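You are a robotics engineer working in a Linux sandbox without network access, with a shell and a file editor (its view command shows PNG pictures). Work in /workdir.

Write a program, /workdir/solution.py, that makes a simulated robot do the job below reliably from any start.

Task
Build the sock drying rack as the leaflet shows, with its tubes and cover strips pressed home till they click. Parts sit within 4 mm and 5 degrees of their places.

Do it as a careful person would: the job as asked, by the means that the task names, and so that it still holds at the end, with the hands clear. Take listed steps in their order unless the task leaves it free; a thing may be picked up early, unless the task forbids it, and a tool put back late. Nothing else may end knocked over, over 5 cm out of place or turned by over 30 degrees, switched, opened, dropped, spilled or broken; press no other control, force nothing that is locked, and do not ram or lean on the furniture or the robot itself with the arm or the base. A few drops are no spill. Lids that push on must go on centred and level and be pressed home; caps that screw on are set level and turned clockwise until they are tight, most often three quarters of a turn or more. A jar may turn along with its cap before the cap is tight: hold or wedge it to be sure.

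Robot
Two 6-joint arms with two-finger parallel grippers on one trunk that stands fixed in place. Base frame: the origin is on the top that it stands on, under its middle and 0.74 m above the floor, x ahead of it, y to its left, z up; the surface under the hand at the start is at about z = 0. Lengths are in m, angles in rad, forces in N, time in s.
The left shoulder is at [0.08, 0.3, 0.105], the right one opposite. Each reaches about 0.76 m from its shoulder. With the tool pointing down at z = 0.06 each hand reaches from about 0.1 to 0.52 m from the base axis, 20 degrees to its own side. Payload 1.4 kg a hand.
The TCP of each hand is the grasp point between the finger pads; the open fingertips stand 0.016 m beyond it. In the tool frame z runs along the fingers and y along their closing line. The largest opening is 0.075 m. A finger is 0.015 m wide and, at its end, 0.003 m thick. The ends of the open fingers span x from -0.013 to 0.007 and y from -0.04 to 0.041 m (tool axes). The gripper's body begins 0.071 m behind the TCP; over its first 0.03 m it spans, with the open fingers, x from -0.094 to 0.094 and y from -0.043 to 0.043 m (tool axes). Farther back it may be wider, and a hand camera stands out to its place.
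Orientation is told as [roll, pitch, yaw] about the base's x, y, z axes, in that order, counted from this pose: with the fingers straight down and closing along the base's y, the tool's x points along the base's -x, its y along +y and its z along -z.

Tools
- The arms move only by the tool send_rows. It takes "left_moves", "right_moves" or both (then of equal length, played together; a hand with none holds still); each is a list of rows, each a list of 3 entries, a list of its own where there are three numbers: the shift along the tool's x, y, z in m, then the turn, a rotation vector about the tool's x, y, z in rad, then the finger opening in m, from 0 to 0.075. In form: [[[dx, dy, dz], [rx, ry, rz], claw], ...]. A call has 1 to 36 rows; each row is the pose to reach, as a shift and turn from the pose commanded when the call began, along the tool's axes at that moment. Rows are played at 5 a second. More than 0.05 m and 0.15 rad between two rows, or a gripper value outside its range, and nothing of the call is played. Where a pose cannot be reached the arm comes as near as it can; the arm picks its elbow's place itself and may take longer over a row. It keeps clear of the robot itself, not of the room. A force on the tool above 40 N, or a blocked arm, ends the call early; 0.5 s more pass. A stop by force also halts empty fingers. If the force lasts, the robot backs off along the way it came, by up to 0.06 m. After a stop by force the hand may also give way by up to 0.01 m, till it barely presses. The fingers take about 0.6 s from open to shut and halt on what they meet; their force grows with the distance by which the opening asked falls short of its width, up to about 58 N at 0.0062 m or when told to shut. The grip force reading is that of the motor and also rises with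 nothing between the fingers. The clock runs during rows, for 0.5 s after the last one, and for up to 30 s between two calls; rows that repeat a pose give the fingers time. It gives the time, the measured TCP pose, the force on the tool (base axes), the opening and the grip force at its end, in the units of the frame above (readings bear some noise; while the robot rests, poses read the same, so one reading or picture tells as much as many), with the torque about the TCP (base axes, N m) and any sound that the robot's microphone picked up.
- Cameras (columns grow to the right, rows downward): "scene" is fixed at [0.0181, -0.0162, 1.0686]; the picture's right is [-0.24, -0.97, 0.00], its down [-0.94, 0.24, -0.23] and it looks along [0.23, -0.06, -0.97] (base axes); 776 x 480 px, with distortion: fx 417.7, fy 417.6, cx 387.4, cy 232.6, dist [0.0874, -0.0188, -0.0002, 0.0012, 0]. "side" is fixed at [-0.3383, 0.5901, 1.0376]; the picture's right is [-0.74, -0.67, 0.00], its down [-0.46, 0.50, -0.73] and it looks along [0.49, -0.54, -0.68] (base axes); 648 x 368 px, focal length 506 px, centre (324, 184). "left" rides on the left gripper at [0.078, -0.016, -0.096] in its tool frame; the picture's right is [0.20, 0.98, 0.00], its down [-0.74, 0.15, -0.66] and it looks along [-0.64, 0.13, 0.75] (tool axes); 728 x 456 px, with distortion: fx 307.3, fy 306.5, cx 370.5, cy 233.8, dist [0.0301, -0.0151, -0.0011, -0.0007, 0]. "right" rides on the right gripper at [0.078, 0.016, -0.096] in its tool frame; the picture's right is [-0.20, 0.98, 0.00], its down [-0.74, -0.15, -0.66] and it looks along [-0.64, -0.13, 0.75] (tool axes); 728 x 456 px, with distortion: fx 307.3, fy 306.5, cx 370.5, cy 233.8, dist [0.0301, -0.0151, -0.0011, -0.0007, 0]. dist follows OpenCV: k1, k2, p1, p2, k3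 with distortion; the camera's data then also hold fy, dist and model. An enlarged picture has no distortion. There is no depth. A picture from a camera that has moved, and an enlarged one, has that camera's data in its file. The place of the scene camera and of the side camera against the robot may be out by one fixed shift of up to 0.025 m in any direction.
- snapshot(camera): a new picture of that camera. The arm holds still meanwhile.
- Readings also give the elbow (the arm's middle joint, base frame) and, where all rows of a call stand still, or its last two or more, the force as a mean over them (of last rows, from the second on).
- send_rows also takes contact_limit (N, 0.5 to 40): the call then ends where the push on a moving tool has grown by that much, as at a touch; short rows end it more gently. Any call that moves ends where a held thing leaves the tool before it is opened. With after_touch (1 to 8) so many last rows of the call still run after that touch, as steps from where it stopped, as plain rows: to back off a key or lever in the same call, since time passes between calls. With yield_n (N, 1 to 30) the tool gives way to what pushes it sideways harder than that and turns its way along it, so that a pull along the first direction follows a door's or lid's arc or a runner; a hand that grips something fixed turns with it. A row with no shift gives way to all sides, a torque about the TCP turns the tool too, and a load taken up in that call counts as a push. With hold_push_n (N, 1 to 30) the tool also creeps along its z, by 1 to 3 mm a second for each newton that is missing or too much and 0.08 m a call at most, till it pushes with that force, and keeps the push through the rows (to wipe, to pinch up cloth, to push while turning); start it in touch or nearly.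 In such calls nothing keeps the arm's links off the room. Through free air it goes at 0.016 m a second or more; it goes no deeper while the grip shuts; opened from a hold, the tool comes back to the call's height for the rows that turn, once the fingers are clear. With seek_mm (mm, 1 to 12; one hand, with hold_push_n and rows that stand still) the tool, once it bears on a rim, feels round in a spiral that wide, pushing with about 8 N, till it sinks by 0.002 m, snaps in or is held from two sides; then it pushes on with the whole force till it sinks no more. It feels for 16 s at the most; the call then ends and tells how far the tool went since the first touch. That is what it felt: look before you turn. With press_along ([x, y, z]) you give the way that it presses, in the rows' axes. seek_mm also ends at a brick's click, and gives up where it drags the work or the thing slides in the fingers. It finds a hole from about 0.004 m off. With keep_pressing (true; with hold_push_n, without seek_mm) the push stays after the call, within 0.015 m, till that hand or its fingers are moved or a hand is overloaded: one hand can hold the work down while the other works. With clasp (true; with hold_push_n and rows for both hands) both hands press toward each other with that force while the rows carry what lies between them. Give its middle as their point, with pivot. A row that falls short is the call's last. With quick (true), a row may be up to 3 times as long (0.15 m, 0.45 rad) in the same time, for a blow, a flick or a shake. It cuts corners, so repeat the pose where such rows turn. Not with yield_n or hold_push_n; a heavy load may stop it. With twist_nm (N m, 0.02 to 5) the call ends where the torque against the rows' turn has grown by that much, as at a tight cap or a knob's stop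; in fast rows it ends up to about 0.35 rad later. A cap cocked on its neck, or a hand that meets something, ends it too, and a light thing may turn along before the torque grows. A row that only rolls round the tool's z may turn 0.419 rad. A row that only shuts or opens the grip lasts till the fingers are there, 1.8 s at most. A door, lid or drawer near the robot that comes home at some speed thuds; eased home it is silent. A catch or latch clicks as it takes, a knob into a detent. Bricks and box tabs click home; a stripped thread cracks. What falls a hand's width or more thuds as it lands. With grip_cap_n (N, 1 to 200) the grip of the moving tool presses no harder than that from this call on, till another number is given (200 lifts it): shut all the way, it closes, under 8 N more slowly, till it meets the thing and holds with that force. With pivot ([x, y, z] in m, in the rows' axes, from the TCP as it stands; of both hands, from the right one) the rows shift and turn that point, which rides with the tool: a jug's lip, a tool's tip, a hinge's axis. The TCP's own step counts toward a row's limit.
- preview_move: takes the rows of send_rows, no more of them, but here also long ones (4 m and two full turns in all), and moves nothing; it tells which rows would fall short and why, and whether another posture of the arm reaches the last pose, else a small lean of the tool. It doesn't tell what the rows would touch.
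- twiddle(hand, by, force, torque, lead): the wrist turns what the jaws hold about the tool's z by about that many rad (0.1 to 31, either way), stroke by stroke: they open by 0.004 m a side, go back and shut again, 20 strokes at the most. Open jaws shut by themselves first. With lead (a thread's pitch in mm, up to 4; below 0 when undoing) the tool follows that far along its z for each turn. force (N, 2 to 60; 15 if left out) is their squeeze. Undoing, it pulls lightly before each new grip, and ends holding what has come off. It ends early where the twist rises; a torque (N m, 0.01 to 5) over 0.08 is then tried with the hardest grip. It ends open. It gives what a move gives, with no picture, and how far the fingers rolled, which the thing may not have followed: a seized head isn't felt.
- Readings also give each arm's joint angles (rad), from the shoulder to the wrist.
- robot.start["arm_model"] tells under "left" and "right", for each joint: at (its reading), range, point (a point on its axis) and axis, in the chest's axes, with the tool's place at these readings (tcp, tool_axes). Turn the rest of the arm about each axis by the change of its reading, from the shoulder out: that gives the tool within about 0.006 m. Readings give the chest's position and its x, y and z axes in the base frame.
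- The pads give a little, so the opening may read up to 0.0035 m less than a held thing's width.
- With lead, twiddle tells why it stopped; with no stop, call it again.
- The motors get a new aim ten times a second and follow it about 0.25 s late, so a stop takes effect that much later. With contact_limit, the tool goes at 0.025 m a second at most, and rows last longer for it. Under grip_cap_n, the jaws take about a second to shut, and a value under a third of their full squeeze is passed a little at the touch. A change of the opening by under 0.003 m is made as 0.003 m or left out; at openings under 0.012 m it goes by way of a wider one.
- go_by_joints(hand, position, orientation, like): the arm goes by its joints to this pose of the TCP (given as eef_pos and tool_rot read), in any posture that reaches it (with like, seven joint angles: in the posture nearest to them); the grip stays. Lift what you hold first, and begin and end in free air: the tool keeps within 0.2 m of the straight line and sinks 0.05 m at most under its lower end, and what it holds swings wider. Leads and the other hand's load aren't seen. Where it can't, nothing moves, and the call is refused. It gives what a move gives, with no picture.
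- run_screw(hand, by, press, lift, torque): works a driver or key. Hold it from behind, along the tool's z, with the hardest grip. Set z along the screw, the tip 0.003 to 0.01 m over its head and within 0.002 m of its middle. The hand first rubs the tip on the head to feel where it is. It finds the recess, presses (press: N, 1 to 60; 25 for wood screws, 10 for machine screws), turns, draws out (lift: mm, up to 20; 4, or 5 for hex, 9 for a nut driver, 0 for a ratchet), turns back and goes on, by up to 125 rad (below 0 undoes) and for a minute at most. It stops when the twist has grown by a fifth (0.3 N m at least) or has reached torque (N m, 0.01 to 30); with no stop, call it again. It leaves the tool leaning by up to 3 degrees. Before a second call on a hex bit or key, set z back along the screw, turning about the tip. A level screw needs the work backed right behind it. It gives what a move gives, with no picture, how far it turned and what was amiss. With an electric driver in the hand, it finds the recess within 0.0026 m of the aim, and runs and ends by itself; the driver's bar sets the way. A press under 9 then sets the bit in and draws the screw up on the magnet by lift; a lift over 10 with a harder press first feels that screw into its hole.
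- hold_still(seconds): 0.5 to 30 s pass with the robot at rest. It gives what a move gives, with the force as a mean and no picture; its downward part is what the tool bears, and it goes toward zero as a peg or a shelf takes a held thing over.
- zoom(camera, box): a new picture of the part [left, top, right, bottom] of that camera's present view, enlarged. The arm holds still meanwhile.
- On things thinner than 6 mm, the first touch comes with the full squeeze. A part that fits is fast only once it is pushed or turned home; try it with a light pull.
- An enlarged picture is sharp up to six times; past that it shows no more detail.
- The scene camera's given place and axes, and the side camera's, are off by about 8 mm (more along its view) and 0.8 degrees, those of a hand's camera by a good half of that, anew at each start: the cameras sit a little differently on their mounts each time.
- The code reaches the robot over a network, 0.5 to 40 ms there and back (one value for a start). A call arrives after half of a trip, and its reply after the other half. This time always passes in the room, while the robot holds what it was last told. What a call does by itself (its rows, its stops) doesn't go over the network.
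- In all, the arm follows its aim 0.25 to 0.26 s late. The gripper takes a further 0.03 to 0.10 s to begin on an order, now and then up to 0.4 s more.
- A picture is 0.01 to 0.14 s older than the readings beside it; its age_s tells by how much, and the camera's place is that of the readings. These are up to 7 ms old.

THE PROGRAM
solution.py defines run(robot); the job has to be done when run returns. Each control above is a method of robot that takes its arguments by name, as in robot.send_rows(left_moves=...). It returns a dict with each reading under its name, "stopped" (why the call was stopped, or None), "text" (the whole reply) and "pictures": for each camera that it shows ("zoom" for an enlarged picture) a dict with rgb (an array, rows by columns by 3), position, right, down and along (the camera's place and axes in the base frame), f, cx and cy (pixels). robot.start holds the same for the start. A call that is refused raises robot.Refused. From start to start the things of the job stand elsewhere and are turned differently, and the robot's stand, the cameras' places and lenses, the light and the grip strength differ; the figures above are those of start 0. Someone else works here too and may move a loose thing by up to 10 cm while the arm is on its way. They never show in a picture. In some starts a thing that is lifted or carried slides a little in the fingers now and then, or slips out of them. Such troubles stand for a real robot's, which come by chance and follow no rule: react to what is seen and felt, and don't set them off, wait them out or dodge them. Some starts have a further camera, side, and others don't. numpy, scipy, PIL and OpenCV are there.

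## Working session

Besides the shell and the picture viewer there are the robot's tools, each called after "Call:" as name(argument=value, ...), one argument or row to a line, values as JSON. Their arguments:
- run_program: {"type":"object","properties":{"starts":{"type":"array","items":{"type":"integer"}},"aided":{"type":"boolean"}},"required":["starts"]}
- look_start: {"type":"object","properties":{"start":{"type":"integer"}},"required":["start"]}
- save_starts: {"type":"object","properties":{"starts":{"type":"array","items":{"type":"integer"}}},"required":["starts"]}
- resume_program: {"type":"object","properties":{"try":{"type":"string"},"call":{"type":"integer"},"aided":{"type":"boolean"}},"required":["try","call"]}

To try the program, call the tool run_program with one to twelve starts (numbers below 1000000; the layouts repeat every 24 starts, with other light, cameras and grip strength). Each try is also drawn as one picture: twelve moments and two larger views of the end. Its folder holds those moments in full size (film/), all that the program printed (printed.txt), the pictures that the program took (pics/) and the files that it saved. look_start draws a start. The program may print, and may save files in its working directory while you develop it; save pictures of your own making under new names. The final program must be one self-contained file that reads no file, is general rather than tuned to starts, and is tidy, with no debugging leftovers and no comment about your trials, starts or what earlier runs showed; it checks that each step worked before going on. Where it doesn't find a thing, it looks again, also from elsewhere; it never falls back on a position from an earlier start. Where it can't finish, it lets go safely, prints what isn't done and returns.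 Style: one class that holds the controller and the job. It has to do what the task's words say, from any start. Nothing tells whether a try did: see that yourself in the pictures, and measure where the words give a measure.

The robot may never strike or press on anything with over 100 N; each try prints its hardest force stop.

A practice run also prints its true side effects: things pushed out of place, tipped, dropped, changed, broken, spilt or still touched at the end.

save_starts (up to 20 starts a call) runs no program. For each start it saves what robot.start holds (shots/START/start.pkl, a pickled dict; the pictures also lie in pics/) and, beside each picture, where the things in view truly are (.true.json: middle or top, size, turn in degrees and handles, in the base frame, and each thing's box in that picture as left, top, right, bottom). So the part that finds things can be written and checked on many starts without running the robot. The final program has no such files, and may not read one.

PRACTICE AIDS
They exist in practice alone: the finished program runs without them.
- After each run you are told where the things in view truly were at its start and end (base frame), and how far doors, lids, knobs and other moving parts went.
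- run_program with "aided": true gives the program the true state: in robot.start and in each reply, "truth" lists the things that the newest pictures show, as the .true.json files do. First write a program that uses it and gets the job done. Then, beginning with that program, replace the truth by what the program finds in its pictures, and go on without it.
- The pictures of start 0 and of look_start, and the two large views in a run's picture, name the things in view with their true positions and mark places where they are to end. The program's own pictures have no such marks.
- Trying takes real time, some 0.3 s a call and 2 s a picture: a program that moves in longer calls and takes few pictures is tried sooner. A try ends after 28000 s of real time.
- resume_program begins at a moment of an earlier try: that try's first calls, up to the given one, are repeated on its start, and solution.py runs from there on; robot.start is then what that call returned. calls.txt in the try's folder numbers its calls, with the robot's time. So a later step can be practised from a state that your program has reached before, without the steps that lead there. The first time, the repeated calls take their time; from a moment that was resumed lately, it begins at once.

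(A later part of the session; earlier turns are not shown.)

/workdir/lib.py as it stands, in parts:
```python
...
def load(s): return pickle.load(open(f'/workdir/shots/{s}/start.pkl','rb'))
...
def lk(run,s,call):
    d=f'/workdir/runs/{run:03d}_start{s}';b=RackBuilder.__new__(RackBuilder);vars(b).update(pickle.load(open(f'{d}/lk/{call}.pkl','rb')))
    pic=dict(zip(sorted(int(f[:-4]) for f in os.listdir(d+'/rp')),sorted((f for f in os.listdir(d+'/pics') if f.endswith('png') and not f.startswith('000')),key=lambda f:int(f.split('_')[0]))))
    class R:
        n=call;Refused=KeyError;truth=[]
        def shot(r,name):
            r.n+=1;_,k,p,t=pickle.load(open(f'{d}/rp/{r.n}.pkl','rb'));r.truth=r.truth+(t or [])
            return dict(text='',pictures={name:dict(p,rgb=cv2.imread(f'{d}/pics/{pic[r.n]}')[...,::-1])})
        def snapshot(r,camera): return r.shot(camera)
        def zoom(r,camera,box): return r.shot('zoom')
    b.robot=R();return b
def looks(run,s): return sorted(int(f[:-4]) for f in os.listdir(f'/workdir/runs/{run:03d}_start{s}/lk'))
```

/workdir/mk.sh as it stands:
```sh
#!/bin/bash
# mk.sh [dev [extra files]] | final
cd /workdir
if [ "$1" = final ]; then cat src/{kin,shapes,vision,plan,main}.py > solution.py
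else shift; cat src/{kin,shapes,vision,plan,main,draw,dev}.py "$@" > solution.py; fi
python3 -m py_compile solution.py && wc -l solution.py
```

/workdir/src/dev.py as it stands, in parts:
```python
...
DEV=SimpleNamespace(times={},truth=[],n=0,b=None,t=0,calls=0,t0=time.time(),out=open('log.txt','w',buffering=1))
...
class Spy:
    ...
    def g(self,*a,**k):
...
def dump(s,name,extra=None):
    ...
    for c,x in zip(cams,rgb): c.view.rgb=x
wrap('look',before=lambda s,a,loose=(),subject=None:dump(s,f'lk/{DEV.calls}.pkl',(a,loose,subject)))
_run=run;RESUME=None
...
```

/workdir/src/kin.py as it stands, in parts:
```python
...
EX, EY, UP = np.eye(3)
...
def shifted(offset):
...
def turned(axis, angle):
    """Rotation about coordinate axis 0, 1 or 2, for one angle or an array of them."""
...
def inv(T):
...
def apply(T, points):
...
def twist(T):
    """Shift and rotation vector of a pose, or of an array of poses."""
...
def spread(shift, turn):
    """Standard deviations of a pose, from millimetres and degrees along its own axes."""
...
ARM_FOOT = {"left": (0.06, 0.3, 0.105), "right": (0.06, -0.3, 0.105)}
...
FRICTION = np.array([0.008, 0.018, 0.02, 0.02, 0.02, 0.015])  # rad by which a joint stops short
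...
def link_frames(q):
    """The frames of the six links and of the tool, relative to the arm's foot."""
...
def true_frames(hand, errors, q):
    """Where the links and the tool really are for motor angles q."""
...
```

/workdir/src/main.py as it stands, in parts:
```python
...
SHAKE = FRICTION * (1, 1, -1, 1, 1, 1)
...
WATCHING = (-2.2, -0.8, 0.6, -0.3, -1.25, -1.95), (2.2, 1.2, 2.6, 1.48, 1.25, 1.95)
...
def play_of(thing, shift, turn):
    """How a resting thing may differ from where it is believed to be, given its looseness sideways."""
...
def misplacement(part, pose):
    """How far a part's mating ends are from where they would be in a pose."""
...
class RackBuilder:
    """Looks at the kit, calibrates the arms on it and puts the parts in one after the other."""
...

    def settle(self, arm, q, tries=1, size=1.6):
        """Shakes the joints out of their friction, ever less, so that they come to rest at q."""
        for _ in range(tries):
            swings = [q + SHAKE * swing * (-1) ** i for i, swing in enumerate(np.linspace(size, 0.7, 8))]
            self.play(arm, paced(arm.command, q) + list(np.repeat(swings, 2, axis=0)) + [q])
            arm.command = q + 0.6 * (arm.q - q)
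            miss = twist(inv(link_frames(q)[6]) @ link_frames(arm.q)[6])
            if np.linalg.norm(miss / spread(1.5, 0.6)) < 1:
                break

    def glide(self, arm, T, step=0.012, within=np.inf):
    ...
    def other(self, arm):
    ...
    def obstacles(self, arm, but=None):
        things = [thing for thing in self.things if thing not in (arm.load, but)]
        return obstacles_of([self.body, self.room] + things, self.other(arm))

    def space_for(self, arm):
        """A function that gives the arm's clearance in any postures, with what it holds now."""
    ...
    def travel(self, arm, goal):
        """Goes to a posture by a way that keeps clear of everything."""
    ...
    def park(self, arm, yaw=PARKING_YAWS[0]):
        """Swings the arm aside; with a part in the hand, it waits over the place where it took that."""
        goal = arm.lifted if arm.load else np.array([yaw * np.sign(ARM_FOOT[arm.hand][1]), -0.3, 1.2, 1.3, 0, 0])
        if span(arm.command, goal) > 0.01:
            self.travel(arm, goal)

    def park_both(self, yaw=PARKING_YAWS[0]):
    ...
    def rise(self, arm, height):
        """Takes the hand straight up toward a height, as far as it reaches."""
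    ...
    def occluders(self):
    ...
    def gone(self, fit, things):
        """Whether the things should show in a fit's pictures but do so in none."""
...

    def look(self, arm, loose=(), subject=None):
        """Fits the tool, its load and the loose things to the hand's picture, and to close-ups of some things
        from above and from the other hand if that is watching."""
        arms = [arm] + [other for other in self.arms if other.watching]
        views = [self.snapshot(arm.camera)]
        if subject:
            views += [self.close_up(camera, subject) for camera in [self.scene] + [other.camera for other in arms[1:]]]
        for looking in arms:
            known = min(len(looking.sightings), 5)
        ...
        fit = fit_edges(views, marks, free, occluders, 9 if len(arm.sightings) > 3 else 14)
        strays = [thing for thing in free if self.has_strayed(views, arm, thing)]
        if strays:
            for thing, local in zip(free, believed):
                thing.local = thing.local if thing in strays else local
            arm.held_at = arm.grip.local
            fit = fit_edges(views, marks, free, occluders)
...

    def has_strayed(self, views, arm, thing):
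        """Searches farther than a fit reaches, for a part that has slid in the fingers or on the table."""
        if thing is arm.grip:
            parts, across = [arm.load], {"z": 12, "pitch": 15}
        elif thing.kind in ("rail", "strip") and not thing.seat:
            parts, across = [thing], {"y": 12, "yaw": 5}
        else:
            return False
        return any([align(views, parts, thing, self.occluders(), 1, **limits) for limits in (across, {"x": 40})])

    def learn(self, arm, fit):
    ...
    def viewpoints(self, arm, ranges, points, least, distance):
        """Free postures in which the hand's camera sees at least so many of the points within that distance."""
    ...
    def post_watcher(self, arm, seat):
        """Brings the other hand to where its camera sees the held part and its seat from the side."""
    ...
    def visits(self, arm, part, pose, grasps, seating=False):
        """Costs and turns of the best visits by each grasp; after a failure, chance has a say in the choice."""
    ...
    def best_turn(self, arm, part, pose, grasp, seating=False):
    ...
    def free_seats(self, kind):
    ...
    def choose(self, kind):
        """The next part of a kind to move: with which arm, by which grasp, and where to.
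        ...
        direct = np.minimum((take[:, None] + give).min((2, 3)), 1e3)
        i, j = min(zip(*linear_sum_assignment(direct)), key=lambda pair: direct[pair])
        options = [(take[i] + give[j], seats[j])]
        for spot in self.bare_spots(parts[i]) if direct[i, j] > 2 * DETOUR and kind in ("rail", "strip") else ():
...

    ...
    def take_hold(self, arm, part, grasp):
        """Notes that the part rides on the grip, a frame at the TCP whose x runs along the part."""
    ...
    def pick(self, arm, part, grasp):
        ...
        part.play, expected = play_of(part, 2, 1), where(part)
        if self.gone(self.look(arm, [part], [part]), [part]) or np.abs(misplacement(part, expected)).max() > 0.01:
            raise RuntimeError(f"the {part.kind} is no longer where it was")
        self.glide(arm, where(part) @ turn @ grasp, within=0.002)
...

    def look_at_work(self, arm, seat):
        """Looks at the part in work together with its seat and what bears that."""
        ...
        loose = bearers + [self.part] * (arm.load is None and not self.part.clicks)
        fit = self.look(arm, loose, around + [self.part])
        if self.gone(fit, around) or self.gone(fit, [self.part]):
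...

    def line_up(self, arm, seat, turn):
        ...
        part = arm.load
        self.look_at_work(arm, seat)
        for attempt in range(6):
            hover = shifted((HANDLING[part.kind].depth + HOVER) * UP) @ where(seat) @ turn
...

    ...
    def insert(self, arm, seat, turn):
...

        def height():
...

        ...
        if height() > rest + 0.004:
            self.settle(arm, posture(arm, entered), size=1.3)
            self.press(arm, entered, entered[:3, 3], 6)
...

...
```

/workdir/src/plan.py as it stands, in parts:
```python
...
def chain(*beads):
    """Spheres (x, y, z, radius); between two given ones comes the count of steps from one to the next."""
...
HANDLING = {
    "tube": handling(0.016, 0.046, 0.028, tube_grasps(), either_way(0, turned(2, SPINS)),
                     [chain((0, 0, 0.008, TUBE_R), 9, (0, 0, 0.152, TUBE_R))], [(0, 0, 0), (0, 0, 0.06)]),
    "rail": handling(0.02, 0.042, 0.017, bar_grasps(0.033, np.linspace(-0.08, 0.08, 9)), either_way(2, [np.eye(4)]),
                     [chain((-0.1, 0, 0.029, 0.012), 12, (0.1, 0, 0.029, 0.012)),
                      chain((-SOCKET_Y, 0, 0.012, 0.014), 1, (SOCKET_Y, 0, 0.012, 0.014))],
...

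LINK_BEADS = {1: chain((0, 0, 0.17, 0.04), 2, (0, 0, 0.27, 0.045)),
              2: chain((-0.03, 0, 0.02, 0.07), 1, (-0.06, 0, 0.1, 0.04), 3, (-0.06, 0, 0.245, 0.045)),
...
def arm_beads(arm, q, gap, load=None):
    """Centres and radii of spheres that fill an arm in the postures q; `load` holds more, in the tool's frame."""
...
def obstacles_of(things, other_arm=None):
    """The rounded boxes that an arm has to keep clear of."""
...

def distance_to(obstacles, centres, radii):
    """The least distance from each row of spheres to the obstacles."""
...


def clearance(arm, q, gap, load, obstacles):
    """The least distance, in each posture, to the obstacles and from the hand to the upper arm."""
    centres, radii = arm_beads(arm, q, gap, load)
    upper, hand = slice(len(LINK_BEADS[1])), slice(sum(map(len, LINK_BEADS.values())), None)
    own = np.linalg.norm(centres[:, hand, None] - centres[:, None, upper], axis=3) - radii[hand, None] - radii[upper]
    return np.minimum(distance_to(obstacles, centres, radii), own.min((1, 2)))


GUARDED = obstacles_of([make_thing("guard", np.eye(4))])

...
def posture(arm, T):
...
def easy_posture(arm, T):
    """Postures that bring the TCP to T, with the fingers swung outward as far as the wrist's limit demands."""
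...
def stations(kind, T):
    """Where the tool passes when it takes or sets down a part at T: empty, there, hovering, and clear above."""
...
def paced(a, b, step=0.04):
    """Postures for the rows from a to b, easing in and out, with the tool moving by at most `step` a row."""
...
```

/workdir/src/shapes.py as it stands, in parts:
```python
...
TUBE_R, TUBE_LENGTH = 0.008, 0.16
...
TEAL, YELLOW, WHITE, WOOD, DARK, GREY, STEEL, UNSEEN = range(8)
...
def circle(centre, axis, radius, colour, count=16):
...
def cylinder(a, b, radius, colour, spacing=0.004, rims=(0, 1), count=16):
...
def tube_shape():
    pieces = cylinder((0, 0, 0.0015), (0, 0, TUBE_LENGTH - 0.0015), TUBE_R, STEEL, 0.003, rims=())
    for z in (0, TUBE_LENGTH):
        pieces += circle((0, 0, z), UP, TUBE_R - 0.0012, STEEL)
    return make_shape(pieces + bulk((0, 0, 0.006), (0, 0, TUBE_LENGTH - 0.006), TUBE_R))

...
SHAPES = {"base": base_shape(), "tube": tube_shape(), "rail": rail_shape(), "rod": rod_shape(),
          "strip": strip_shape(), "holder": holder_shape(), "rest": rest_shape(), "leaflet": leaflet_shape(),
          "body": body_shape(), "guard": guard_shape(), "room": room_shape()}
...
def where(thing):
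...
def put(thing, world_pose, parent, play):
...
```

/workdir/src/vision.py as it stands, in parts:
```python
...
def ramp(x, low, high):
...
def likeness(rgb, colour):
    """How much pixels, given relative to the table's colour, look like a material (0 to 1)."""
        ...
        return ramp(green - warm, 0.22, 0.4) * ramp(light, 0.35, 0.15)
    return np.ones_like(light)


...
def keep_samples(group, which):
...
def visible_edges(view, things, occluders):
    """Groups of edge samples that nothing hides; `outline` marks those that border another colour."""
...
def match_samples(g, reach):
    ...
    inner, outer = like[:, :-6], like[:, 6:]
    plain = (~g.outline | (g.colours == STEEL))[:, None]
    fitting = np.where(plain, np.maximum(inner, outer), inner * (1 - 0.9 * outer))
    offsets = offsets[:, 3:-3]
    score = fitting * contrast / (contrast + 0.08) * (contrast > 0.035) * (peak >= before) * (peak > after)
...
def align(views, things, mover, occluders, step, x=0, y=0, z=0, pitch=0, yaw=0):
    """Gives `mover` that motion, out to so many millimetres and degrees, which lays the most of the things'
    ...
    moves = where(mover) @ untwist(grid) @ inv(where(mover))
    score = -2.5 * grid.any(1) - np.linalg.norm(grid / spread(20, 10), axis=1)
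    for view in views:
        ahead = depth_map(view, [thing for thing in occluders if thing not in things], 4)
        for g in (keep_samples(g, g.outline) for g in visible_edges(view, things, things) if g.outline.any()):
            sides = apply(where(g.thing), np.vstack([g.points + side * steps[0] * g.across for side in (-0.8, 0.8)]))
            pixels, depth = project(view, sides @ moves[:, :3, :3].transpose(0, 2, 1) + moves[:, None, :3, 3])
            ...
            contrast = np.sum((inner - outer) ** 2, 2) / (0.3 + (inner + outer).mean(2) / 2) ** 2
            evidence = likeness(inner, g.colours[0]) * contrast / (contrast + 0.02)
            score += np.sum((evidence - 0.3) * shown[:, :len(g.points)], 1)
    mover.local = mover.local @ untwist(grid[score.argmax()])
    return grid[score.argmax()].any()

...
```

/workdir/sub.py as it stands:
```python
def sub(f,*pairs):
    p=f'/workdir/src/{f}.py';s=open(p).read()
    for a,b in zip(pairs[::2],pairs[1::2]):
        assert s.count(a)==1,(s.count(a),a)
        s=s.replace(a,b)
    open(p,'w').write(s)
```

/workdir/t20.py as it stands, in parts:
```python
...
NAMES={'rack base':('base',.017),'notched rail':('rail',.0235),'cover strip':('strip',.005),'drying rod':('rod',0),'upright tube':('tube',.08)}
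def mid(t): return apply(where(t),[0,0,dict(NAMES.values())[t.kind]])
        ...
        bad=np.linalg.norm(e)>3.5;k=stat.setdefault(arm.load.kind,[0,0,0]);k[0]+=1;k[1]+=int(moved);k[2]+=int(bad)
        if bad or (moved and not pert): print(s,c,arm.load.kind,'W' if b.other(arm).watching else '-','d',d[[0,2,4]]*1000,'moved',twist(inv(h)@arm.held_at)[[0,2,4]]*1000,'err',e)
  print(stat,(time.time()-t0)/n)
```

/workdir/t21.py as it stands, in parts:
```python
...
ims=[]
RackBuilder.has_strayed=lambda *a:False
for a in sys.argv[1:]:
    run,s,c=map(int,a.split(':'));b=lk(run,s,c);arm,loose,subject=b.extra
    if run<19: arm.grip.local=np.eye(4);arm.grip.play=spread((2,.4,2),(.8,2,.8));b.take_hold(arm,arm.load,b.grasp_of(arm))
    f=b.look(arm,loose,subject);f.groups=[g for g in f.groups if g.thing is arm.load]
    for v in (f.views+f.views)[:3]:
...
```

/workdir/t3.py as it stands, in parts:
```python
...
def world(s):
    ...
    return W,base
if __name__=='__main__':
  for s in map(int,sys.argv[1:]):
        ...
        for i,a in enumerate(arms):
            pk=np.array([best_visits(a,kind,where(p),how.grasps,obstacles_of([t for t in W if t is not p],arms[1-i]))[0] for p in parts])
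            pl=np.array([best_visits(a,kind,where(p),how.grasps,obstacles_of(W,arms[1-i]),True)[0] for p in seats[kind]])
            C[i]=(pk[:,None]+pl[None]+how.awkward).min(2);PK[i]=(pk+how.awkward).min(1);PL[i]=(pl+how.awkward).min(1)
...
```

```bash
cd /workdir && PYTHONPATH=. python3 - <<'E'
from sub import sub
sub('vision','''    return np.ones_like(light)
''','''    return 1 - np.maximum(likeness(rgb, TEAL), likeness(rgb, YELLOW))
''','''    plain = (~g.outline | (g.colours == STEEL))[:, None]
    fitting = np.where(plain, np.maximum(inner, outer), inner * (1 - 0.9 * outer))
''','''    distinct = (g.colours != STEEL)[:, None]
    fitting = np.where(g.outline[:, None], inner * (1 - 0.9 * distinct * outer), np.maximum(inner, outer))
''','''            score += np.sum((evidence - 0.3) * shown[:, :len(g.points)], 1)
''','''            telling = np.abs(g.tangents @ (inv(where(g.thing)) @ where(mover))[:3, 0]) < 0.99
            score += (evidence - 0.25) * shown[:, :len(g.points)] @ np.where(telling | counts[1:].any(), 1, 0.2)
''')
sub('shapes','TUBE_R - 0.0012, STEEL)','TUBE_R - 0.0012, STEEL, 32)')
sub('main','''    def look(self, arm, loose=(), subject=None):''','''    def look(self, arm, loose=(), subject=None, sliding=None):''',
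'''        strays = [thing for thing in free if self.has_strayed(views, arm, thing)]
        if strays:
            for thing, local in zip(free, believed):
                thing.local = thing.local if thing in strays else local
''','''        if sliding and self.has_slid(views, arm, sliding):
            for thing, local in zip(free, believed):
                thing.local = thing.local if thing is sliding else local
''',
'''    def has_strayed(self, views, arm, thing):''','''    def has_slid(self, views, arm, thing):''',
'''        if thing is arm.grip:
            parts, across = [arm.load], {"z": 12, "pitch": 15}
        elif thing.kind in ("rail", "strip") and not thing.seat:
            parts, across = [thing], {"y": 12, "yaw": 5}
        else:
            return False
        return any([align(views, parts, thing, self.occluders(), 1, **limits) for limits in (across, {"x": 40})])
''','''        part, across = (arm.load, {"z": 12, "pitch": 15}) if arm.load else (thing, {"y": 12, "yaw": 5})
        return any([align(views, [part], thing, self.occluders(), 1, **limits) for limits in (across, {"x": 40})])
''',
'''        if self.gone(self.look(arm, [part], [part]), [part]) or np.abs(misplacement(part, expected)).max() > 0.01:
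''','''        fit = self.look(arm, [part], [part], None if part.parent else part)
        if self.gone(fit, [part]) or np.abs(misplacement(part, expected)).max() > 0.01:
''',
'''    def look_at_work(self, arm, seat):''','''    def look_at_work(self, arm, seat, sliding=None):''',
'''        fit = self.look(arm, loose, around + [self.part])''','''        fit = self.look(arm, loose, around + [self.part], sliding)''',
'''        self.look_at_work(arm, seat)
        for attempt in range(6):''','''        self.look_at_work(arm, seat, arm.grip)
        for attempt in range(6):''',
'''            self.look_at_work(arm, seat)
            off =''','''            self.look_at_work(arm, seat, arm.grip)
            off =''')
sub('dev',"before=lambda s,a,loose=(),subject=None:dump(s,f'lk/{DEV.calls}.pkl',(a,loose,subject))","before=lambda s,a,loose=(),subject=None,sliding=None:dump(s,f'lk/{DEV.calls}.pkl',(a,loose,subject,sliding))")
for f in ('t20.py','t21.py','t22.py'):
    s=open(f).read().replace('arm,loose,subject=b.extra','arm,loose,subject=b.extra[:3]').replace('has_strayed','has_slid')
    if f=='t20.py':
        s=s.replace("        d=pert*","        if b.seat is None or mid(arm.load)[2]-where(b.seat)[2,3]-dict(NAMES.values())[arm.load.kind]<HANDLING[arm.load.kind].depth: continue\n        d=pert*").replace("b.look(arm,loose,subject)","b.look(arm,loose,subject,arm.grip)").replace("if bad or (moved and not pert)","if bad")
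    open(f,'w').write(s)
E
(python3 t20.py 18 13,5 0 2 > v/o1.txt 2>&1 &  python3 t20.py 18 1,11,20 0 2 > v/o2.txt 2>&1; wait); tail -qn 20 v/o1.txt v/o2.txt | sed -E 's/ +/ /g; s/ d \[[^]]*\] / /'
(python3 t20.py 18 13,5 1 3 > v/o1.txt 2>&1 &  python3 t20.py 18 1,11,20 1 2 > v/o2.txt 2>&1; wait); tail -qn 20 v/o1.txt v/o2.txt | sed -E 's/ +/ /g'
```

```text
13 183 tube - moved [0. 0. 0.] err [-1.68 -3.07 23.93]
13 205 tube - moved [ 0.01 -3.01 73.49] err [-0.97 -0.13 24.49]
13 215 tube - moved [-0.56 -1.16 62.79] err [-0.18 -0.24 24.38]
13 221 tube - moved [0. 0. 0.] err [-0.03 -0.42 24.22]
13 248 tube - moved [0. 0. 0.] err [-1.09 1.3 24.56]
13 260 tube - moved [0. 0. 0.] err [-0.03 1.26 24.46]
13 349 rail W moved [0. 0. 0.] err [ 0.34 -1.27 3.38]
5 192 tube W moved [ 0.17 -3.63 54.79] err [ 4.46 -1.61 -0.01]
{'tube': [16, 4, 7], 'rail': [11, 0, 1], 'rod': [21, 0, 0], 'strip': [37, 30, 0]} 1.2134223741643568
1 155 tube W moved [0. 0. 0.] err [-0.54 3.53 -2.85]
1 163 tube W moved [0. 0. 0.] err [-1.37 4.06 -2.13]
{'tube': [20, 0, 2], 'rail': [10, 1, 0], 'rod': [30, 2, 0], 'strip': [14, 8, 0]} 1.0809171393110946
13 186 tube - d [ -9.54 -2.36 -114.97] moved [ -0.21 8.22 -94.41] err [ 3.08 -7.65 14.51]
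13 221 tube - d [-16.61 3. -4.65] moved [ 0. -0. -0.] err [ 1.2 -2.29 8.26]
13 245 tube - d [ 25.85 0.49 -106.61] moved [ -0.22 -3.75 119.8 ] err [ 0.44 4.16 53.25]
13 309 rail W d [5.2 4.08 3.42] moved [ 0. -0. -0.] err [-2.56 -0.33 6.73]
13 349 rail W d [-12.65 1.75 105.42] moved [ 16.59 0.19 -111.72] err [ 0.43 -1.52 3.35]
5 110 tube W d [ 13.9 -3.49 -151.79] moved [ -0.11 11.53 -80.69] err [-3.7 -2.46 12.21]
5 479 rod W d [ 25.43 2.06 137.84] moved [-0. -0. -0.] err [ 6.6 24.87 1.02]
{'tube': [11, 8, 4], 'rail': [8, 7, 2], 'rod': [12, 11, 1], 'strip': [26, 21, 0]} 1.4764490545841686
1 155 tube W d [-16.61 3. -4.65] moved [ 13. -2.83 -10.35] err [-0.46 3.46 -2.82]
1 163 tube W d [ 25.85 0.49 -106.61] moved [-28.75 2.74 84.39] err [-1.34 4.09 -2.21]
20 113 tube W d [-24.34 -3.46 151.97] moved [ 5.19 2.11 -96.1 ] err [ 1.31 2.6 -16.42]
20 207 tube W d [-16.98 -0.07 -6.59] moved [ 0. 0. -0.] err [ -1.57 0.39 -16.29]
20 280 rail - d [-18.23 -1.48 -0.48] moved [ 19.52 11.01 128.59] err [ 0.09 -0.62 11.08]
20 550 strip - d [-22.86 5.9 115.62] moved [ -0.2 -5.34 -160.75] err [23.17 2.21 2.8 ]
20 556 strip - d [ 10.16 -1. -60.22] moved [ 0. -0. -0.] err [-9.93 -1.65 2.53]
20 577 strip - d [-13.4 0.4 -70.31] moved [ 0. -0. -0.] err [13.77 0.96 3.29]
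{'tube': [20, 15, 4], 'rail': [10, 8, 1], 'rod': [30, 28, 0], 'strip': [14, 12, 3]} 1.4943020955936328
```

```bash
cd /workdir && sed -i 's/330/280/g; s/165/140/g' t21.py && python3 t21.py 18:20:550 18:20:280 18:5:479 18:20:207 18:1:155
```

```text
(no output)
```

View /workdir/v/a.png

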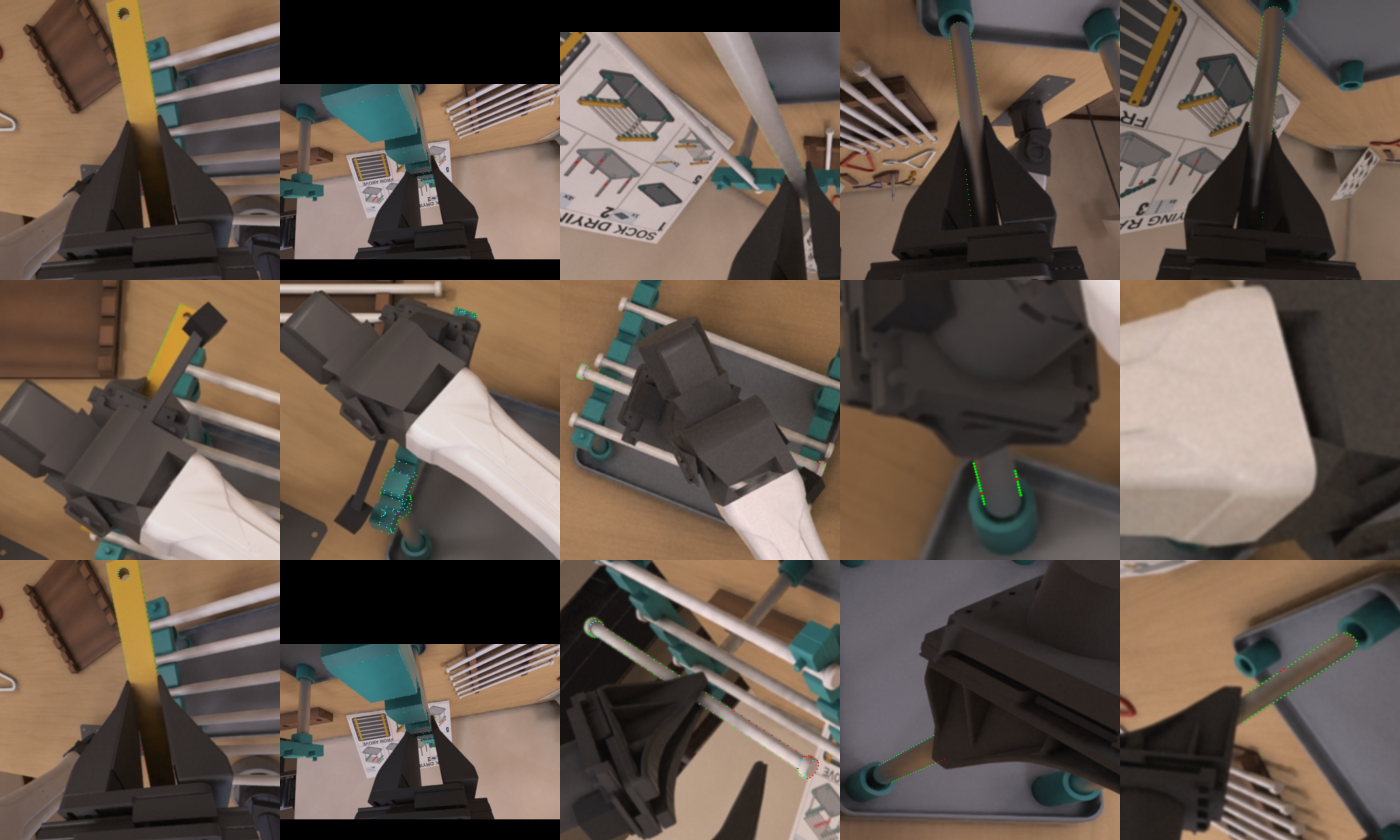

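```bash
cd /workdir && PYTHONPATH=. python3 - <<'E'
from sub import sub
sub('shapes','''    pieces = cylinder((0, 0, 0.0015), (0, 0, TUBE_LENGTH - 0.0015), TUBE_R, STEEL, 0.003, rims=())
    for z in (0, TUBE_LENGTH):
        pieces += circle((0, 0, z), UP, TUBE_R - 0.0012, STEEL, 32)
''','''    pieces = cylinder((0, 0, 0.0012), (0, 0, TUBE_LENGTH - 0.0012), TUBE_R, STEEL, 0.003, count=32)
''')
sub('vision','''        for g in (keep_samples(g, g.outline) for g in visible_edges(view, things, things) if g.outline.any()):
''','''        for g in (keep_samples(g, g.outline | lengthwise) for g in visible_edges(view, things, things) if g.outline.any()):
''','''    score = -2.5 * grid.any(1)''','''    lengthwise = not counts[1:].any()
    score = -2.5 * grid.any(1)''','''            evidence = likeness(inner, g.colours[0]) * contrast / (contrast + 0.02)
            telling = np.abs(g.tangents @ (inv(where(g.thing)) @ where(mover))[:3, 0]) < 0.99
            score += (evidence - 0.25) * shown[:, :len(g.points)] @ np.where(telling | counts[1:].any(), 1, 0.2)
''','''            like = np.maximum(likeness(inner, g.colours[0]), likeness(outer, g.colours[0]) * ~g.outline)
            evidence = like * contrast / (contrast + 0.02) - np.where(g.outline, 0.25, 0.1)
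            idle = lengthwise & (np.abs(g.tangents @ (inv(where(g.thing)) @ where(mover))[:3, 0]) > 0.99)
            score += evidence * shown[:, :len(g.points)] @ np.where(idle, 0.2, 1)
''')
s=open('lib.py').read()
s=s.replace("    b.robot=R();return b","    for t in b.kit: t.shape=SHAPES[t.kind]\n    b.robot=R();return b")
open('lib.py','w').write(s)
E
(python3 t20.py 18 13,5 1 3 > v/o1.txt 2>&1 &  python3 t20.py 18 1,11,20 1 2 > v/o2.txt 2>&1; wait); tail -qn 20 v/o1.txt v/o2.txt | sed -E 's/ +/ /g';(python3 t20.py 18 13,5 0 1 tube > v/o1.txt 2>&1 &  python3 t20.py 18 1,11,20 0 1 tube > v/o2.txt 2>&1; wait); tail -qn 20 v/o1.txt v/o2.txt | sed -E 's/ +/ /g; s/ d \[[^]]*\] / /'; ./seg.sh 18 20 548 562 | grep -E "turn|watch|TEXT|glide" | cut -c1-220
```

```text
13 186 tube - d [ -9.54 -2.36 -114.97] moved [ 0.22 0.44 149.46] err [-1.66 -3.98 14.4 ]
13 245 tube - d [ 25.85 0.49 -106.61] moved [ -1.12 -3.91 114.58] err [ 0.06 3.94 50.24]
13 263 tube - d [-25.78 -0.49 44.4 ] moved [ 0. 0. -0.] err [-2.05 1.42 -2.52]
13 309 rail W d [5.2 4.08 3.42] moved [ 0. -0. -0.] err [-0.75 0.24 5.53]
13 335 rail W d [-17.29 4.26 118.29] moved [ 20.06 -0.16 -164.44] err [-0.09 -1.23 3.77]
13 349 rail W d [-12.65 1.75 105.42] moved [ 15.33 -0.23 -107.07] err [ 0.23 -1.14 3.75]
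{'tube': [11, 8, 3], 'rail': [8, 7, 3], 'rod': [12, 12, 0], 'strip': [26, 21, 0]} 1.5266438743524384
1 155 tube W d [-16.61 3. -4.65] moved [12.97 -3.17 -8.27] err [-0.42 3.37 -2.86]
1 163 tube W d [ 25.85 0.49 -106.61] moved [-29.5 2.63 82.6 ] err [-1.36 4.08 -2.57]
20 280 rail - d [-18.23 -1.48 -0.48] moved [ 11.58 12.05 128.5 ] err [-5.7 -2.25 10.31]
20 550 strip - d [-22.86 5.9 115.62] moved [ -0.21 -5.33 -160.88] err [23.17 2.21 2.82]
20 577 strip - d [-13.4 0.4 -70.31] moved [ 0. -0. -0.] err [13.78 0.99 3.31]
{'tube': [20, 16, 2], 'rail': [10, 8, 1], 'rod': [30, 28, 0], 'strip': [14, 13, 2]} 1.5455031620489585
13 183 tube - moved [0. 0. 0.] err [-2.31 -3.94 23.57]
13 186 tube - moved [-1.04 -2.97 38.86] err [-0.61 -2.39 23.77]
13 248 tube - moved [-33.24 0.73 45.05] err [-0.93 1.16 -7.26]
13 251 tube - moved [-31.85 1.24 67.07] err [-0.56 0.7 -7.48]
13 257 tube - moved [-36.81 0.95 43.47] err [ -0.56 1.21 -11.51]
13 263 tube - moved [0. 0. 0.] err [ 0.32 2.02 24.42]
{'tube': [36, 15, 6]} 0.9541134304470487
1 155 tube W moved [0. 0. 0.] err [-0.55 3.74 -3.13]
1 159 tube W moved [0. 0. 0.] err [-1.42 3.94 -2.73]
1 163 tube W moved [0. 0. 0.] err [-1.42 4.2 -2.63]
20 203 tube W moved [13.25 -1.04 12.93] err [-1.36 0.53 10.08]
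{'tube': [42, 1, 4]} 0.9556895891825358
550 watcher False [-0.2 443.6 365.4] [2.3 -0.3 1.2 1.3 0. 0. ]
559 TEXT send_rows ['right hand out of reach, approached as far as the arm can: row 2 (row 2: the arm would meet the other arm; short by 0.003 m and 0.052 rad)']
562 glide [2.6 -2.1 -2.4 67.5 47.5 1.1] F [1.2, 0.5, 4.1] gap 0.042
```

```bash
cd /workdir && PYTHONPATH=. python3 - <<'E'
from sub import sub
sub('plan','''def distance_to(obstacles, centres, radii):''','''def distance_to(obstacles, centres, radii):''',
'''def clearance(arm, q, gap, load, obstacles):
    """The least distance, in each posture, to the obstacles and from the hand to the upper arm."""
''','''def surroundings(things, other_arm):
    """The obstacles for an arm, and those of them that belong to the kit."""
    obstacles = obstacles_of(things, other_arm)
    obstacles.kit = obstacles_of([thing for thing in things if thing.kind not in ("body", "room")])
    return obstacles


def clearance(arm, q, gap, load, obstacles):
    """The least distance, in each posture, to the obstacles and from the hand to the upper arm.
    Near the shoulder the arm strays little, so a distance there counts threefold."""
    shoulder = true_frames(arm.hand, arm.errors, q)[:, None, 1, :3]
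    root = distance_to(obstacles.kit, shoulder[..., 3] + np.linspace(0.05, 0.17, 6)[:, None] * shoulder[..., 2], 0.035)
''','''    return np.minimum(distance_to(obstacles, centres, radii), own.min((1, 2)))


GUARDED''','''    return np.min([distance_to(obstacles, centres, radii), own.min((1, 2)), 3 * root], 0)


GUARDED''','chain((0, 0, 0.17, 0.04), 2, (0, 0, 0.27, 0.045))','chain((0, 0, 0.19, 0.038), 2, (0, 0, 0.27, 0.045))')
sub('main','''        return obstacles_of([self.body, self.room] + things, self.other(arm))''','''        return surroundings([self.body, self.room] + things, self.other(arm))''',
'-0.3, 1.2, 1.3, 0, 0])','0.15, 0.95, 1.4, 0, 0])',
'''    def settle(self, arm, q, tries=1, size=1.6):
        """Shakes the joints out of their friction, ever less, so that they come to rest at q."""
        for _ in range(tries):
            swings = [q + SHAKE * swing * (-1) ** i for i, swing in enumerate(np.linspace(size, 0.7, 8))]
            self.play(arm, paced(arm.command, q) + list(np.repeat(swings, 2, axis=0)) + [q])
            arm.command = q + 0.6 * (arm.q - q)
            miss = twist(inv(link_frames(q)[6]) @ link_frames(arm.q)[6])
            if np.linalg.norm(miss / spread(1.5, 0.6)) < 1:
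                break
''','''    def shake(self, arm, q, size):
        """Shakes the joints out of their friction, ever less."""
        swings = [q + SHAKE * swing * (-1) ** i for i, swing in enumerate(np.linspace(size, 0.7, 8))]
        self.play(arm, paced(arm.command, q) + list(np.repeat(swings, 2, axis=0)) + [q])

    def settle(self, arm, q, tries=1):
        """Brings the free arm to rest at q, and allows from then on for what it stays off its aim."""
        for _ in range(tries):
            self.shake(arm, q, 1.6)
            arm.command = q + 0.6 * np.clip(arm.q - q, -FRICTION, FRICTION)
            miss = twist(inv(link_frames(q)[6]) @ link_frames(arm.q)[6])
            if np.linalg.norm(miss / spread(1.5, 0.6)) < 1:
                break
''','self.settle(arm, posture(arm, entered), size=1.3)','self.shake(arm, posture(arm, entered), 1.3)',
'''        i, j = min(zip(*linear_sum_assignment(direct)), key=lambda pair: direct[pair])
''','''        cramped = [min(np.linalg.norm(where(seat)[:2, 3] - foot[:2]) for foot in ARM_FOOT.values()) for seat in seats]
        urgency = direct + 10 * ramp(np.array(cramped), 0.25, 0.05)  # what will hem an arm in comes last
        i, j = min(zip(*linear_sum_assignment(direct)), key=lambda pair: urgency[pair])
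''')
E
sed -i 's/obstacles_of(\[t for t in W if t is not p\],arms/surroundings([t for t in W if t is not p],arms/g; s/obstacles_of(W,arms/surroundings(W,arms/' t3.py
cat > t24.py <<'E'
# offline dry run of the planning with true places: t24.py S...
from lib import *
from t3 import world
def builder(s):
    W,base=world(s);b=RackBuilder(SimpleNamespace(start=load(s),Refused=KeyError))
    for k in {t.kind for t in b.kit}:
        for t,w in zip([t for t in b.kit if t.kind==k],[w for w in W if w.kind==k]): t.parent=None;t.local=w.local
    b.things=b.kit+[W[-1]]
    def play(arm,ps,opening=None):
        arm.watching=False;arm.opening=arm.opening if opening is None else opening
        arm.q=arm.command=np.array(ps[-1]);arm.gap=HANDLING[arm.load.kind].width if arm.load else arm.opening;F=true_frames(arm.hand,arm.errors,arm.q)
        for i,l in arm.links.items(): l.local=F[i]
        for side,f in zip((-1,1),arm.fingers): f.local=shifted(side*arm.gap/2*EY)
    b.play=play
    for a in b.arms: b.rise(a,.3)
    b.park_both();return b
if __name__=='__main__':
  for s in map(int,sys.argv[1:]):
    b=builder(s);t0=time.time();print(s,end=' ')
    for kind in b.seats:
        print('|',end=' ')
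        for _ in range(10):
            if not b.free_seats(kind): break
            arm,part,grasp,seat=b.choose(kind);note='';c=np.inf
            try:
                c=b.visits(arm,part,where(part),grasp[None])[0][0]+b.visits(arm,part,where(seat),grasp[None],True)[0][0]
                T=where(part)@b.best_turn(arm,part,where(part),grasp)@grasp;arm.opening=HANDLING[kind].opening
                b.travel(arm,easy_posture(arm,stations(kind,T)[0]));b.play(arm,[easy_posture(arm,stations(kind,T)[3])]);b.take_hold(arm,part,grasp)
                T=where(seat)@b.best_turn(arm,part,where(seat),grasp,True)@grasp
                b.travel(arm,easy_posture(arm,stations(kind,T)[3]));b.post_watcher(arm,seat);note='' if b.other(arm).watching else 'n'
                b.play(arm,[easy_posture(arm,stations(kind,T)[0])])
            except RuntimeError as e: note='<'+str(e)[4:16]+'>'
            arm.load=None;put(part,where(seat),None,None);part.seat=seat if seat.parent else None
            try: b.park_both()
            except RuntimeError:
                note+='<park>'
                for a in b.arms: b.play(a,[[2.3*np.sign(ARM_FOOT[a.hand][1]),.15,.95,1.4,0,0]])
            print(f"{arm.hand[0].upper()}{c:.0f}{'' if seat.parent else '~'}{note}",end=' ',flush=True)
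    print('t',round(time.time()-t0))
E
(timeout 570 python3 t24.py $(seq 0 11) > v/o1.txt 2>&1 & timeout 570 python3 t24.py $(seq 12 23) > v/o2.txt 2>&1; wait); tail -qn 14 v/o1.txt v/o2.txt
```

```text
0 | R0 R0 R0 R0 | R1 R0 | R0 L0n L0n R0 R1 R1 | R1 R10 t 31
1 | R0 L0 L0 L0 | L0 L3 | L0 L1 L1 L1 L1 L1 | L1 L7 t 24
2 | R0 R0 R1 R0n | R0n R0 | L0 L0 L0 L1 L1 L1 | R2 R6n t 23
3 | R0 R0 R0 R0 | R0 R0 | L1 L1n L1n R1 R1 L0n | R1 R1 t 25
4 | R0 R1 L1 R1n | R0 L0 | L0 L0 L0 L0 L0 L1 | R1 L4 t 23
5 | R0 R0 R0 R2 | R0 R0 | R1 R1 R1 R1 R1 R1 | R1 R1 t 25
6 | R0 R0 R0 R0 | R0 R0 | L1n L1 L1 L1 R1 L1 | R1 L15 t 32
7 | R0 R0 R0 R1 | R0 R0 | L0 L0 L0 L0 L0 L0 | R1 L1 t 24
8 | R0 R0 L1 R1n | R0 L0 | L0 L0 L0 L0 L0 L1 | R1 L2 t 23
9 | R0 R0 R0 R0 | R0 R0 | L0n L0 L0 L0 L1 L1 | R1 R6n t 27
10 | R1 R1 R0 R2 | R0 R0 | R0 R1 R1 R0 R1 R3 | R1 R1 t 23
11 | R0 R0 R0 R12 | R0 R12 | R0 R0 R1 R1 R1 R2 | R4 R1 t 23
12 | R0 R1 R0 R0 | R0 R0 | R0 R0 R0 R1 R0 R0 | R1 R1 t 18
13 | L0 L0 R0n R2n | L1 L0 | L0 L1 L1 L1 L1 L1 | L4 R10n t 25
14 | R0 R0 R1 R3 | R7 R6 | R1 L0n R1 R1 R1 R1 | R10 R10 t 26
15 | R0 R0 R0 R0 | R0 R0 | R0 R0 R0 R0 R0 R0 | R1 R1 t 24
16 | R0 R0 L0 R1n | R0 L0 | L0 L0 L0 L1 L1 L1 | L1 R7 t 27
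17 | R0 R0 R0 R1 | R0 R2 | L0 L0 L0 L0 L1 L1 | R1 L1 t 35
18 | R0 R0 R0 R3 | R0 R0 | R0 R0 R0 R0 R1 R1 | R1 R1 t 23
19 | R0 R0 R0 R0 | R4 R0 | L0 R1 R1 R1 R1 R1 | R7 R3 t 28
20 | R0 R0 R0 R0n | R0 R2n | L0 L1 L1 L1 L1n L1 | R5n R15 t 24
21 | R0 L0 L0 L0 | R0n L3 | L0 L0 L1 L1 L1 L1 | L4 L6 t 22
22 | R0 R0 L1 L0 | L0 R0 | L0 L0 L0 L0 L1 L0 | R1 L6 t 23
23 | R0 R0 R0 R1 | L0 R3 | L0 L0 L0 L0 L0 L1 | R1 L3 t 23
```

```bash
cd /workdir; cat > t25.py <<'E'
import t24,sys
from t24 import *
pw=RackBuilder.post_watcher
def post(self,arm,seat):
    pw(self,arm,seat);w=self.other(arm)
    if w.watching: return
    beads=HANDLING[arm.load.kind].beads[:,:3];points=np.vstack([apply(where(t),beads) for t in (arm.load,seat)]);points=points[points[:,2]<points[:,2].min()+.13]
    q=self.rng.uniform(*WATCHING,(60000,6));eyes=true_frames(w.hand,w.errors,q)[:,6]@w.camera.local
    x,y,z=np.moveaxis((points-eyes[:,None,:3,3])@eyes[:,:3,:3],-1,0);d=np.sqrt(x*x+y*y+z*z)
    seen=((abs(x)<z)&(y>-.62*z)&(y<.5*abs(x)-.15*z));print('\n  ',arm.load.kind,(where(seat)[:2,3]*1000).round(),end=' ')
    for frac,dist in((1,.8),(1,1.1),(.5,.8)):
        k=q[((seen&(d<dist)).mean(1)>=frac)&(eyes[:,2,3]>.15)][:2500]
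        if not len(k): print('none',end=' | ');continue
        ap=distance_to(self.obstacles(w),*arm_beads(w,k,w.opening));sp=self.space_for(w)(k)
        print(len(k),(ap>.06).sum(),(sp>.02).sum(),((ap>.06)&(sp>.02)).sum(),((ap>.04)&(sp>.02)).sum(),end=' | ')
RackBuilder.post_watcher=post
src=open('t24.py').read();exec(src[src.index("if __name__"):].replace('print(f"{arm','0 and print(f"{arm').replace("print('|',end=' ')","pass"))
E
(python3 t25.py 0 2 13 > v/o1.txt 2>&1 & python3 t25.py 4 20 21 > v/o2.txt 2>&1; wait); cat v/o1.txt v/o2.txt
```

```text
0 
   rod [ 308. -239.] 5 0 0 0 0 | 5 0 0 0 0 | 352 42 73 25 45 | 
   rod [ 307. -205.] 7 0 1 0 0 | 7 0 1 0 0 | 372 72 99 52 69 | t 38
2 
   tube [157. 146.] 165 3 10 3 5 | 165 3 10 3 5 | 425 8 31 8 14 | 
   rail [154.  70.] 6 0 0 0 0 | 6 0 0 0 0 | 308 14 21 6 17 | 
   strip [154.  70.] 9 0 0 0 0 | 9 0 0 0 0 | 288 2 5 0 0 | t 27
13 
   tube [206. 151.] 226 2 17 0 5 | 226 2 17 0 5 | 530 4 41 2 12 | 
   tube [190. 302.] 103 0 4 0 1 | 103 0 4 0 1 | 336 0 10 0 1 | 
   strip [198. 226.] none | none | 38 0 0 0 0 | t 27
4 
   tube [262. 212.] 245 2 29 2 11 | 245 2 29 2 11 | 595 9 72 9 36 | t 26
20 
   tube [111. 107.] 169 2 4 1 4 | 169 2 4 1 4 | 419 8 21 6 15 | 
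   rail [186. 118.] 3 0 0 0 0 | 3 0 0 0 0 | 187 4 21 2 9 | 
   strip [186. 118.] 2 0 0 0 0 | 2 0 0 0 0 | 181 6 17 4 9 | t 29
21 
   rail [241. 168.] 3 1 1 0 1 | 3 1 1 0 1 | 202 12 20 1 6 | t 22
```

```bash
cd /workdir && python3 - <<'E'
from lib import *
print([c for c in looks(18,20) if 545<c<600])
for c in (556,577,583):
  try: b=lk(18,20,c)
  except: continue
  a=b.extra[0];o=b.other(a)
  beads=np.array([(-0.037,0,-0.075,0.08),(0.085,a.camera.local[1,3],-0.111,0.03),(-0.002,-0.039,-0.008,0.032),(-0.002,0.039,-0.008,0.032)])
  F=shifted(ARM_FOOT[a.hand])@link_frames(a.q);G=shifted(ARM_FOOT[o.hand])@link_frames(o.q)
  C=apply(F[6],beads[:,:3]);print(c,a.q,(C*1000).round())
  for i in(1,2):
    seg=np.linspace(G[i,:3,3],G[i+1,:3,3],20);print(' link',i,((np.linalg.norm(C[None]-seg[:,None],axis=2)-beads[:,3]).min(0)*1000).round(),[round(1000*np.linalg.norm(np.linspace(F[j,:3,3],F[j+1,:3,3],20)[None]-seg[:,None],axis=2).min()) for j in(1,2,3)])
  print(' mine',distance_to(obstacles_of([],o),*arm_beads(a,a.q[None],a.gap)))
E
```

```text
[550, 553, 556, 574, 577, 580, 587, 592]
556 [ 1.46  0.47  1.02  1.49  0.46 -1.8 ] [[150.  98. 269.]
 [243.  86. 356.]
 [208. 145. 228.]
 [215.  68. 224.]]
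 link 1 [106. 195. 156. 220.] [419, 191, 169]
 link 2 [110. 195. 172. 229.] [419, 191, 169]
 mine [0.]
577 [ 1.46  0.42  1.14  1.37  0.45 -1.8 ] [[150.  97. 259.]
 [243.  81. 345.]
 [207. 146. 220.]
 [215.  69. 212.]]
 link 1 [110. 201. 159. 224.] [433, 196, 176]
 link 2 [117. 201. 178. 235.] [433, 196, 176]
 mine [0.01]
```

```bash
cd /workdir && PYTHONPATH=. python3 - <<'E'
from sub import sub
sub('plan','(0, 0, 0, r + 0.02))','(0, 0, 0, r + 0.035))')
sub('main','''        q = self.rng.uniform(*ranges, (20000, 6))''','''        q = self.rng.uniform(*ranges, (30000, 6))''',
'((apart > 0.06) & (self.space_for(arm)(q) > 0.02))','((apart > (0.045 if arm.sightings else 0.06)) & (self.space_for(arm)(q) > 0.02))',
'''        q = self.viewpoints(watcher, WATCHING, points, len(points), 0.8)
''','''        watcher.opening = 0.075
        for least in (len(points), len(points) // 2, len(points) // 4):
            q = self.viewpoints(watcher, WATCHING, points, least, 0.8)
            if len(q) > 5:
                break
''',
'''        for thing in bearers:
            thing.play =''','''        for thing in bearers:
            thing.local = thing.seat.local if thing.seat else levelled(thing.local)
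            thing.play =''',
'''        return part.clicks or (height() < 0.003 + 0.15 * depth
''','''        return part.clicks or (height() < (0.014 if part.kind == "tube" else 0.003 + 0.15 * depth)
''',
'''        self.base.play = play_of(self.base, 0.01, 0.01)
''','''        self.base.local, self.base.play = levelled(self.base.local), play_of(self.base, 0.01, 0.01)
''')
sub('kin','''def spread(shift, turn):''','''def levelled(T):
    """The pose with the same place and heading, standing flat on the table."""
    return shifted(T[:3, 3] * (1, 1, 0)) @ turned(2, np.arctan2(T[1, 0], T[0, 0]))


def spread(shift, turn):''')
E
grep -n "thing.seat.local\|part.seat = \|\.seat = " src/main.py; (timeout 570 python3 t24.py 2 4 13 20 > v/o1.txt 2>&1 & timeout 570 python3 t24.py 8 9 16 21 > v/o2.txt 2>&1; wait); tail -qn 14 v/o1.txt v/o2.txt; ./mk.sh dev
```

```text
53:        self.part, self.seat = self.base, None  # the part in work, and where it is going
251:                part.seat = None
455:            thing.local = thing.seat.local if thing.seat else levelled(thing.local)
517:        arm.load, part.seat = None, seat if seat in self.seats[part.kind] else None
595:            self.seat = self.destination(loaded[0])
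601:            arm, self.part, grasp, self.seat = self.choose(kind)
2 | R0 R0 R1 R0 | R0 R0 | L0 L0 L0 L1 L1 L1 | R2 R6n t 28
4 | R0 R1 L1 R1 | R0 L0 | L0 L0 L0 L0 L0 L1 | R1 L4 t 26
13 | L0 L0 R0 R2n | L1 L0 | L0 L1 L1 L1 L1 L1 | L4 R10n t 29
20 | R0 R0 R0 R0 | R0 R2n | L0 L1 L1 L1 L1 L1 | R5 R15 t 28
8 | R0 R0 L1 R1 | R0 L0 | L0 L0 L0 L0 L0 L1 | R1 L2 t 26
9 | R0 R0 R0 R0 | R0 R0 | L0 L0 L0 L0 L1 L1 | R1 R6 t 27
16 | R0 R0 L0 R1 | R0 L0 | L0 L0 L0 L1 L1 L1 | L1 R7 t 29
21 | R0 L0 L0 L0 | R0 L3 | L0 L0 L1 L1 L1 L1 | L4 L6 t 22
1802 solution.py
```

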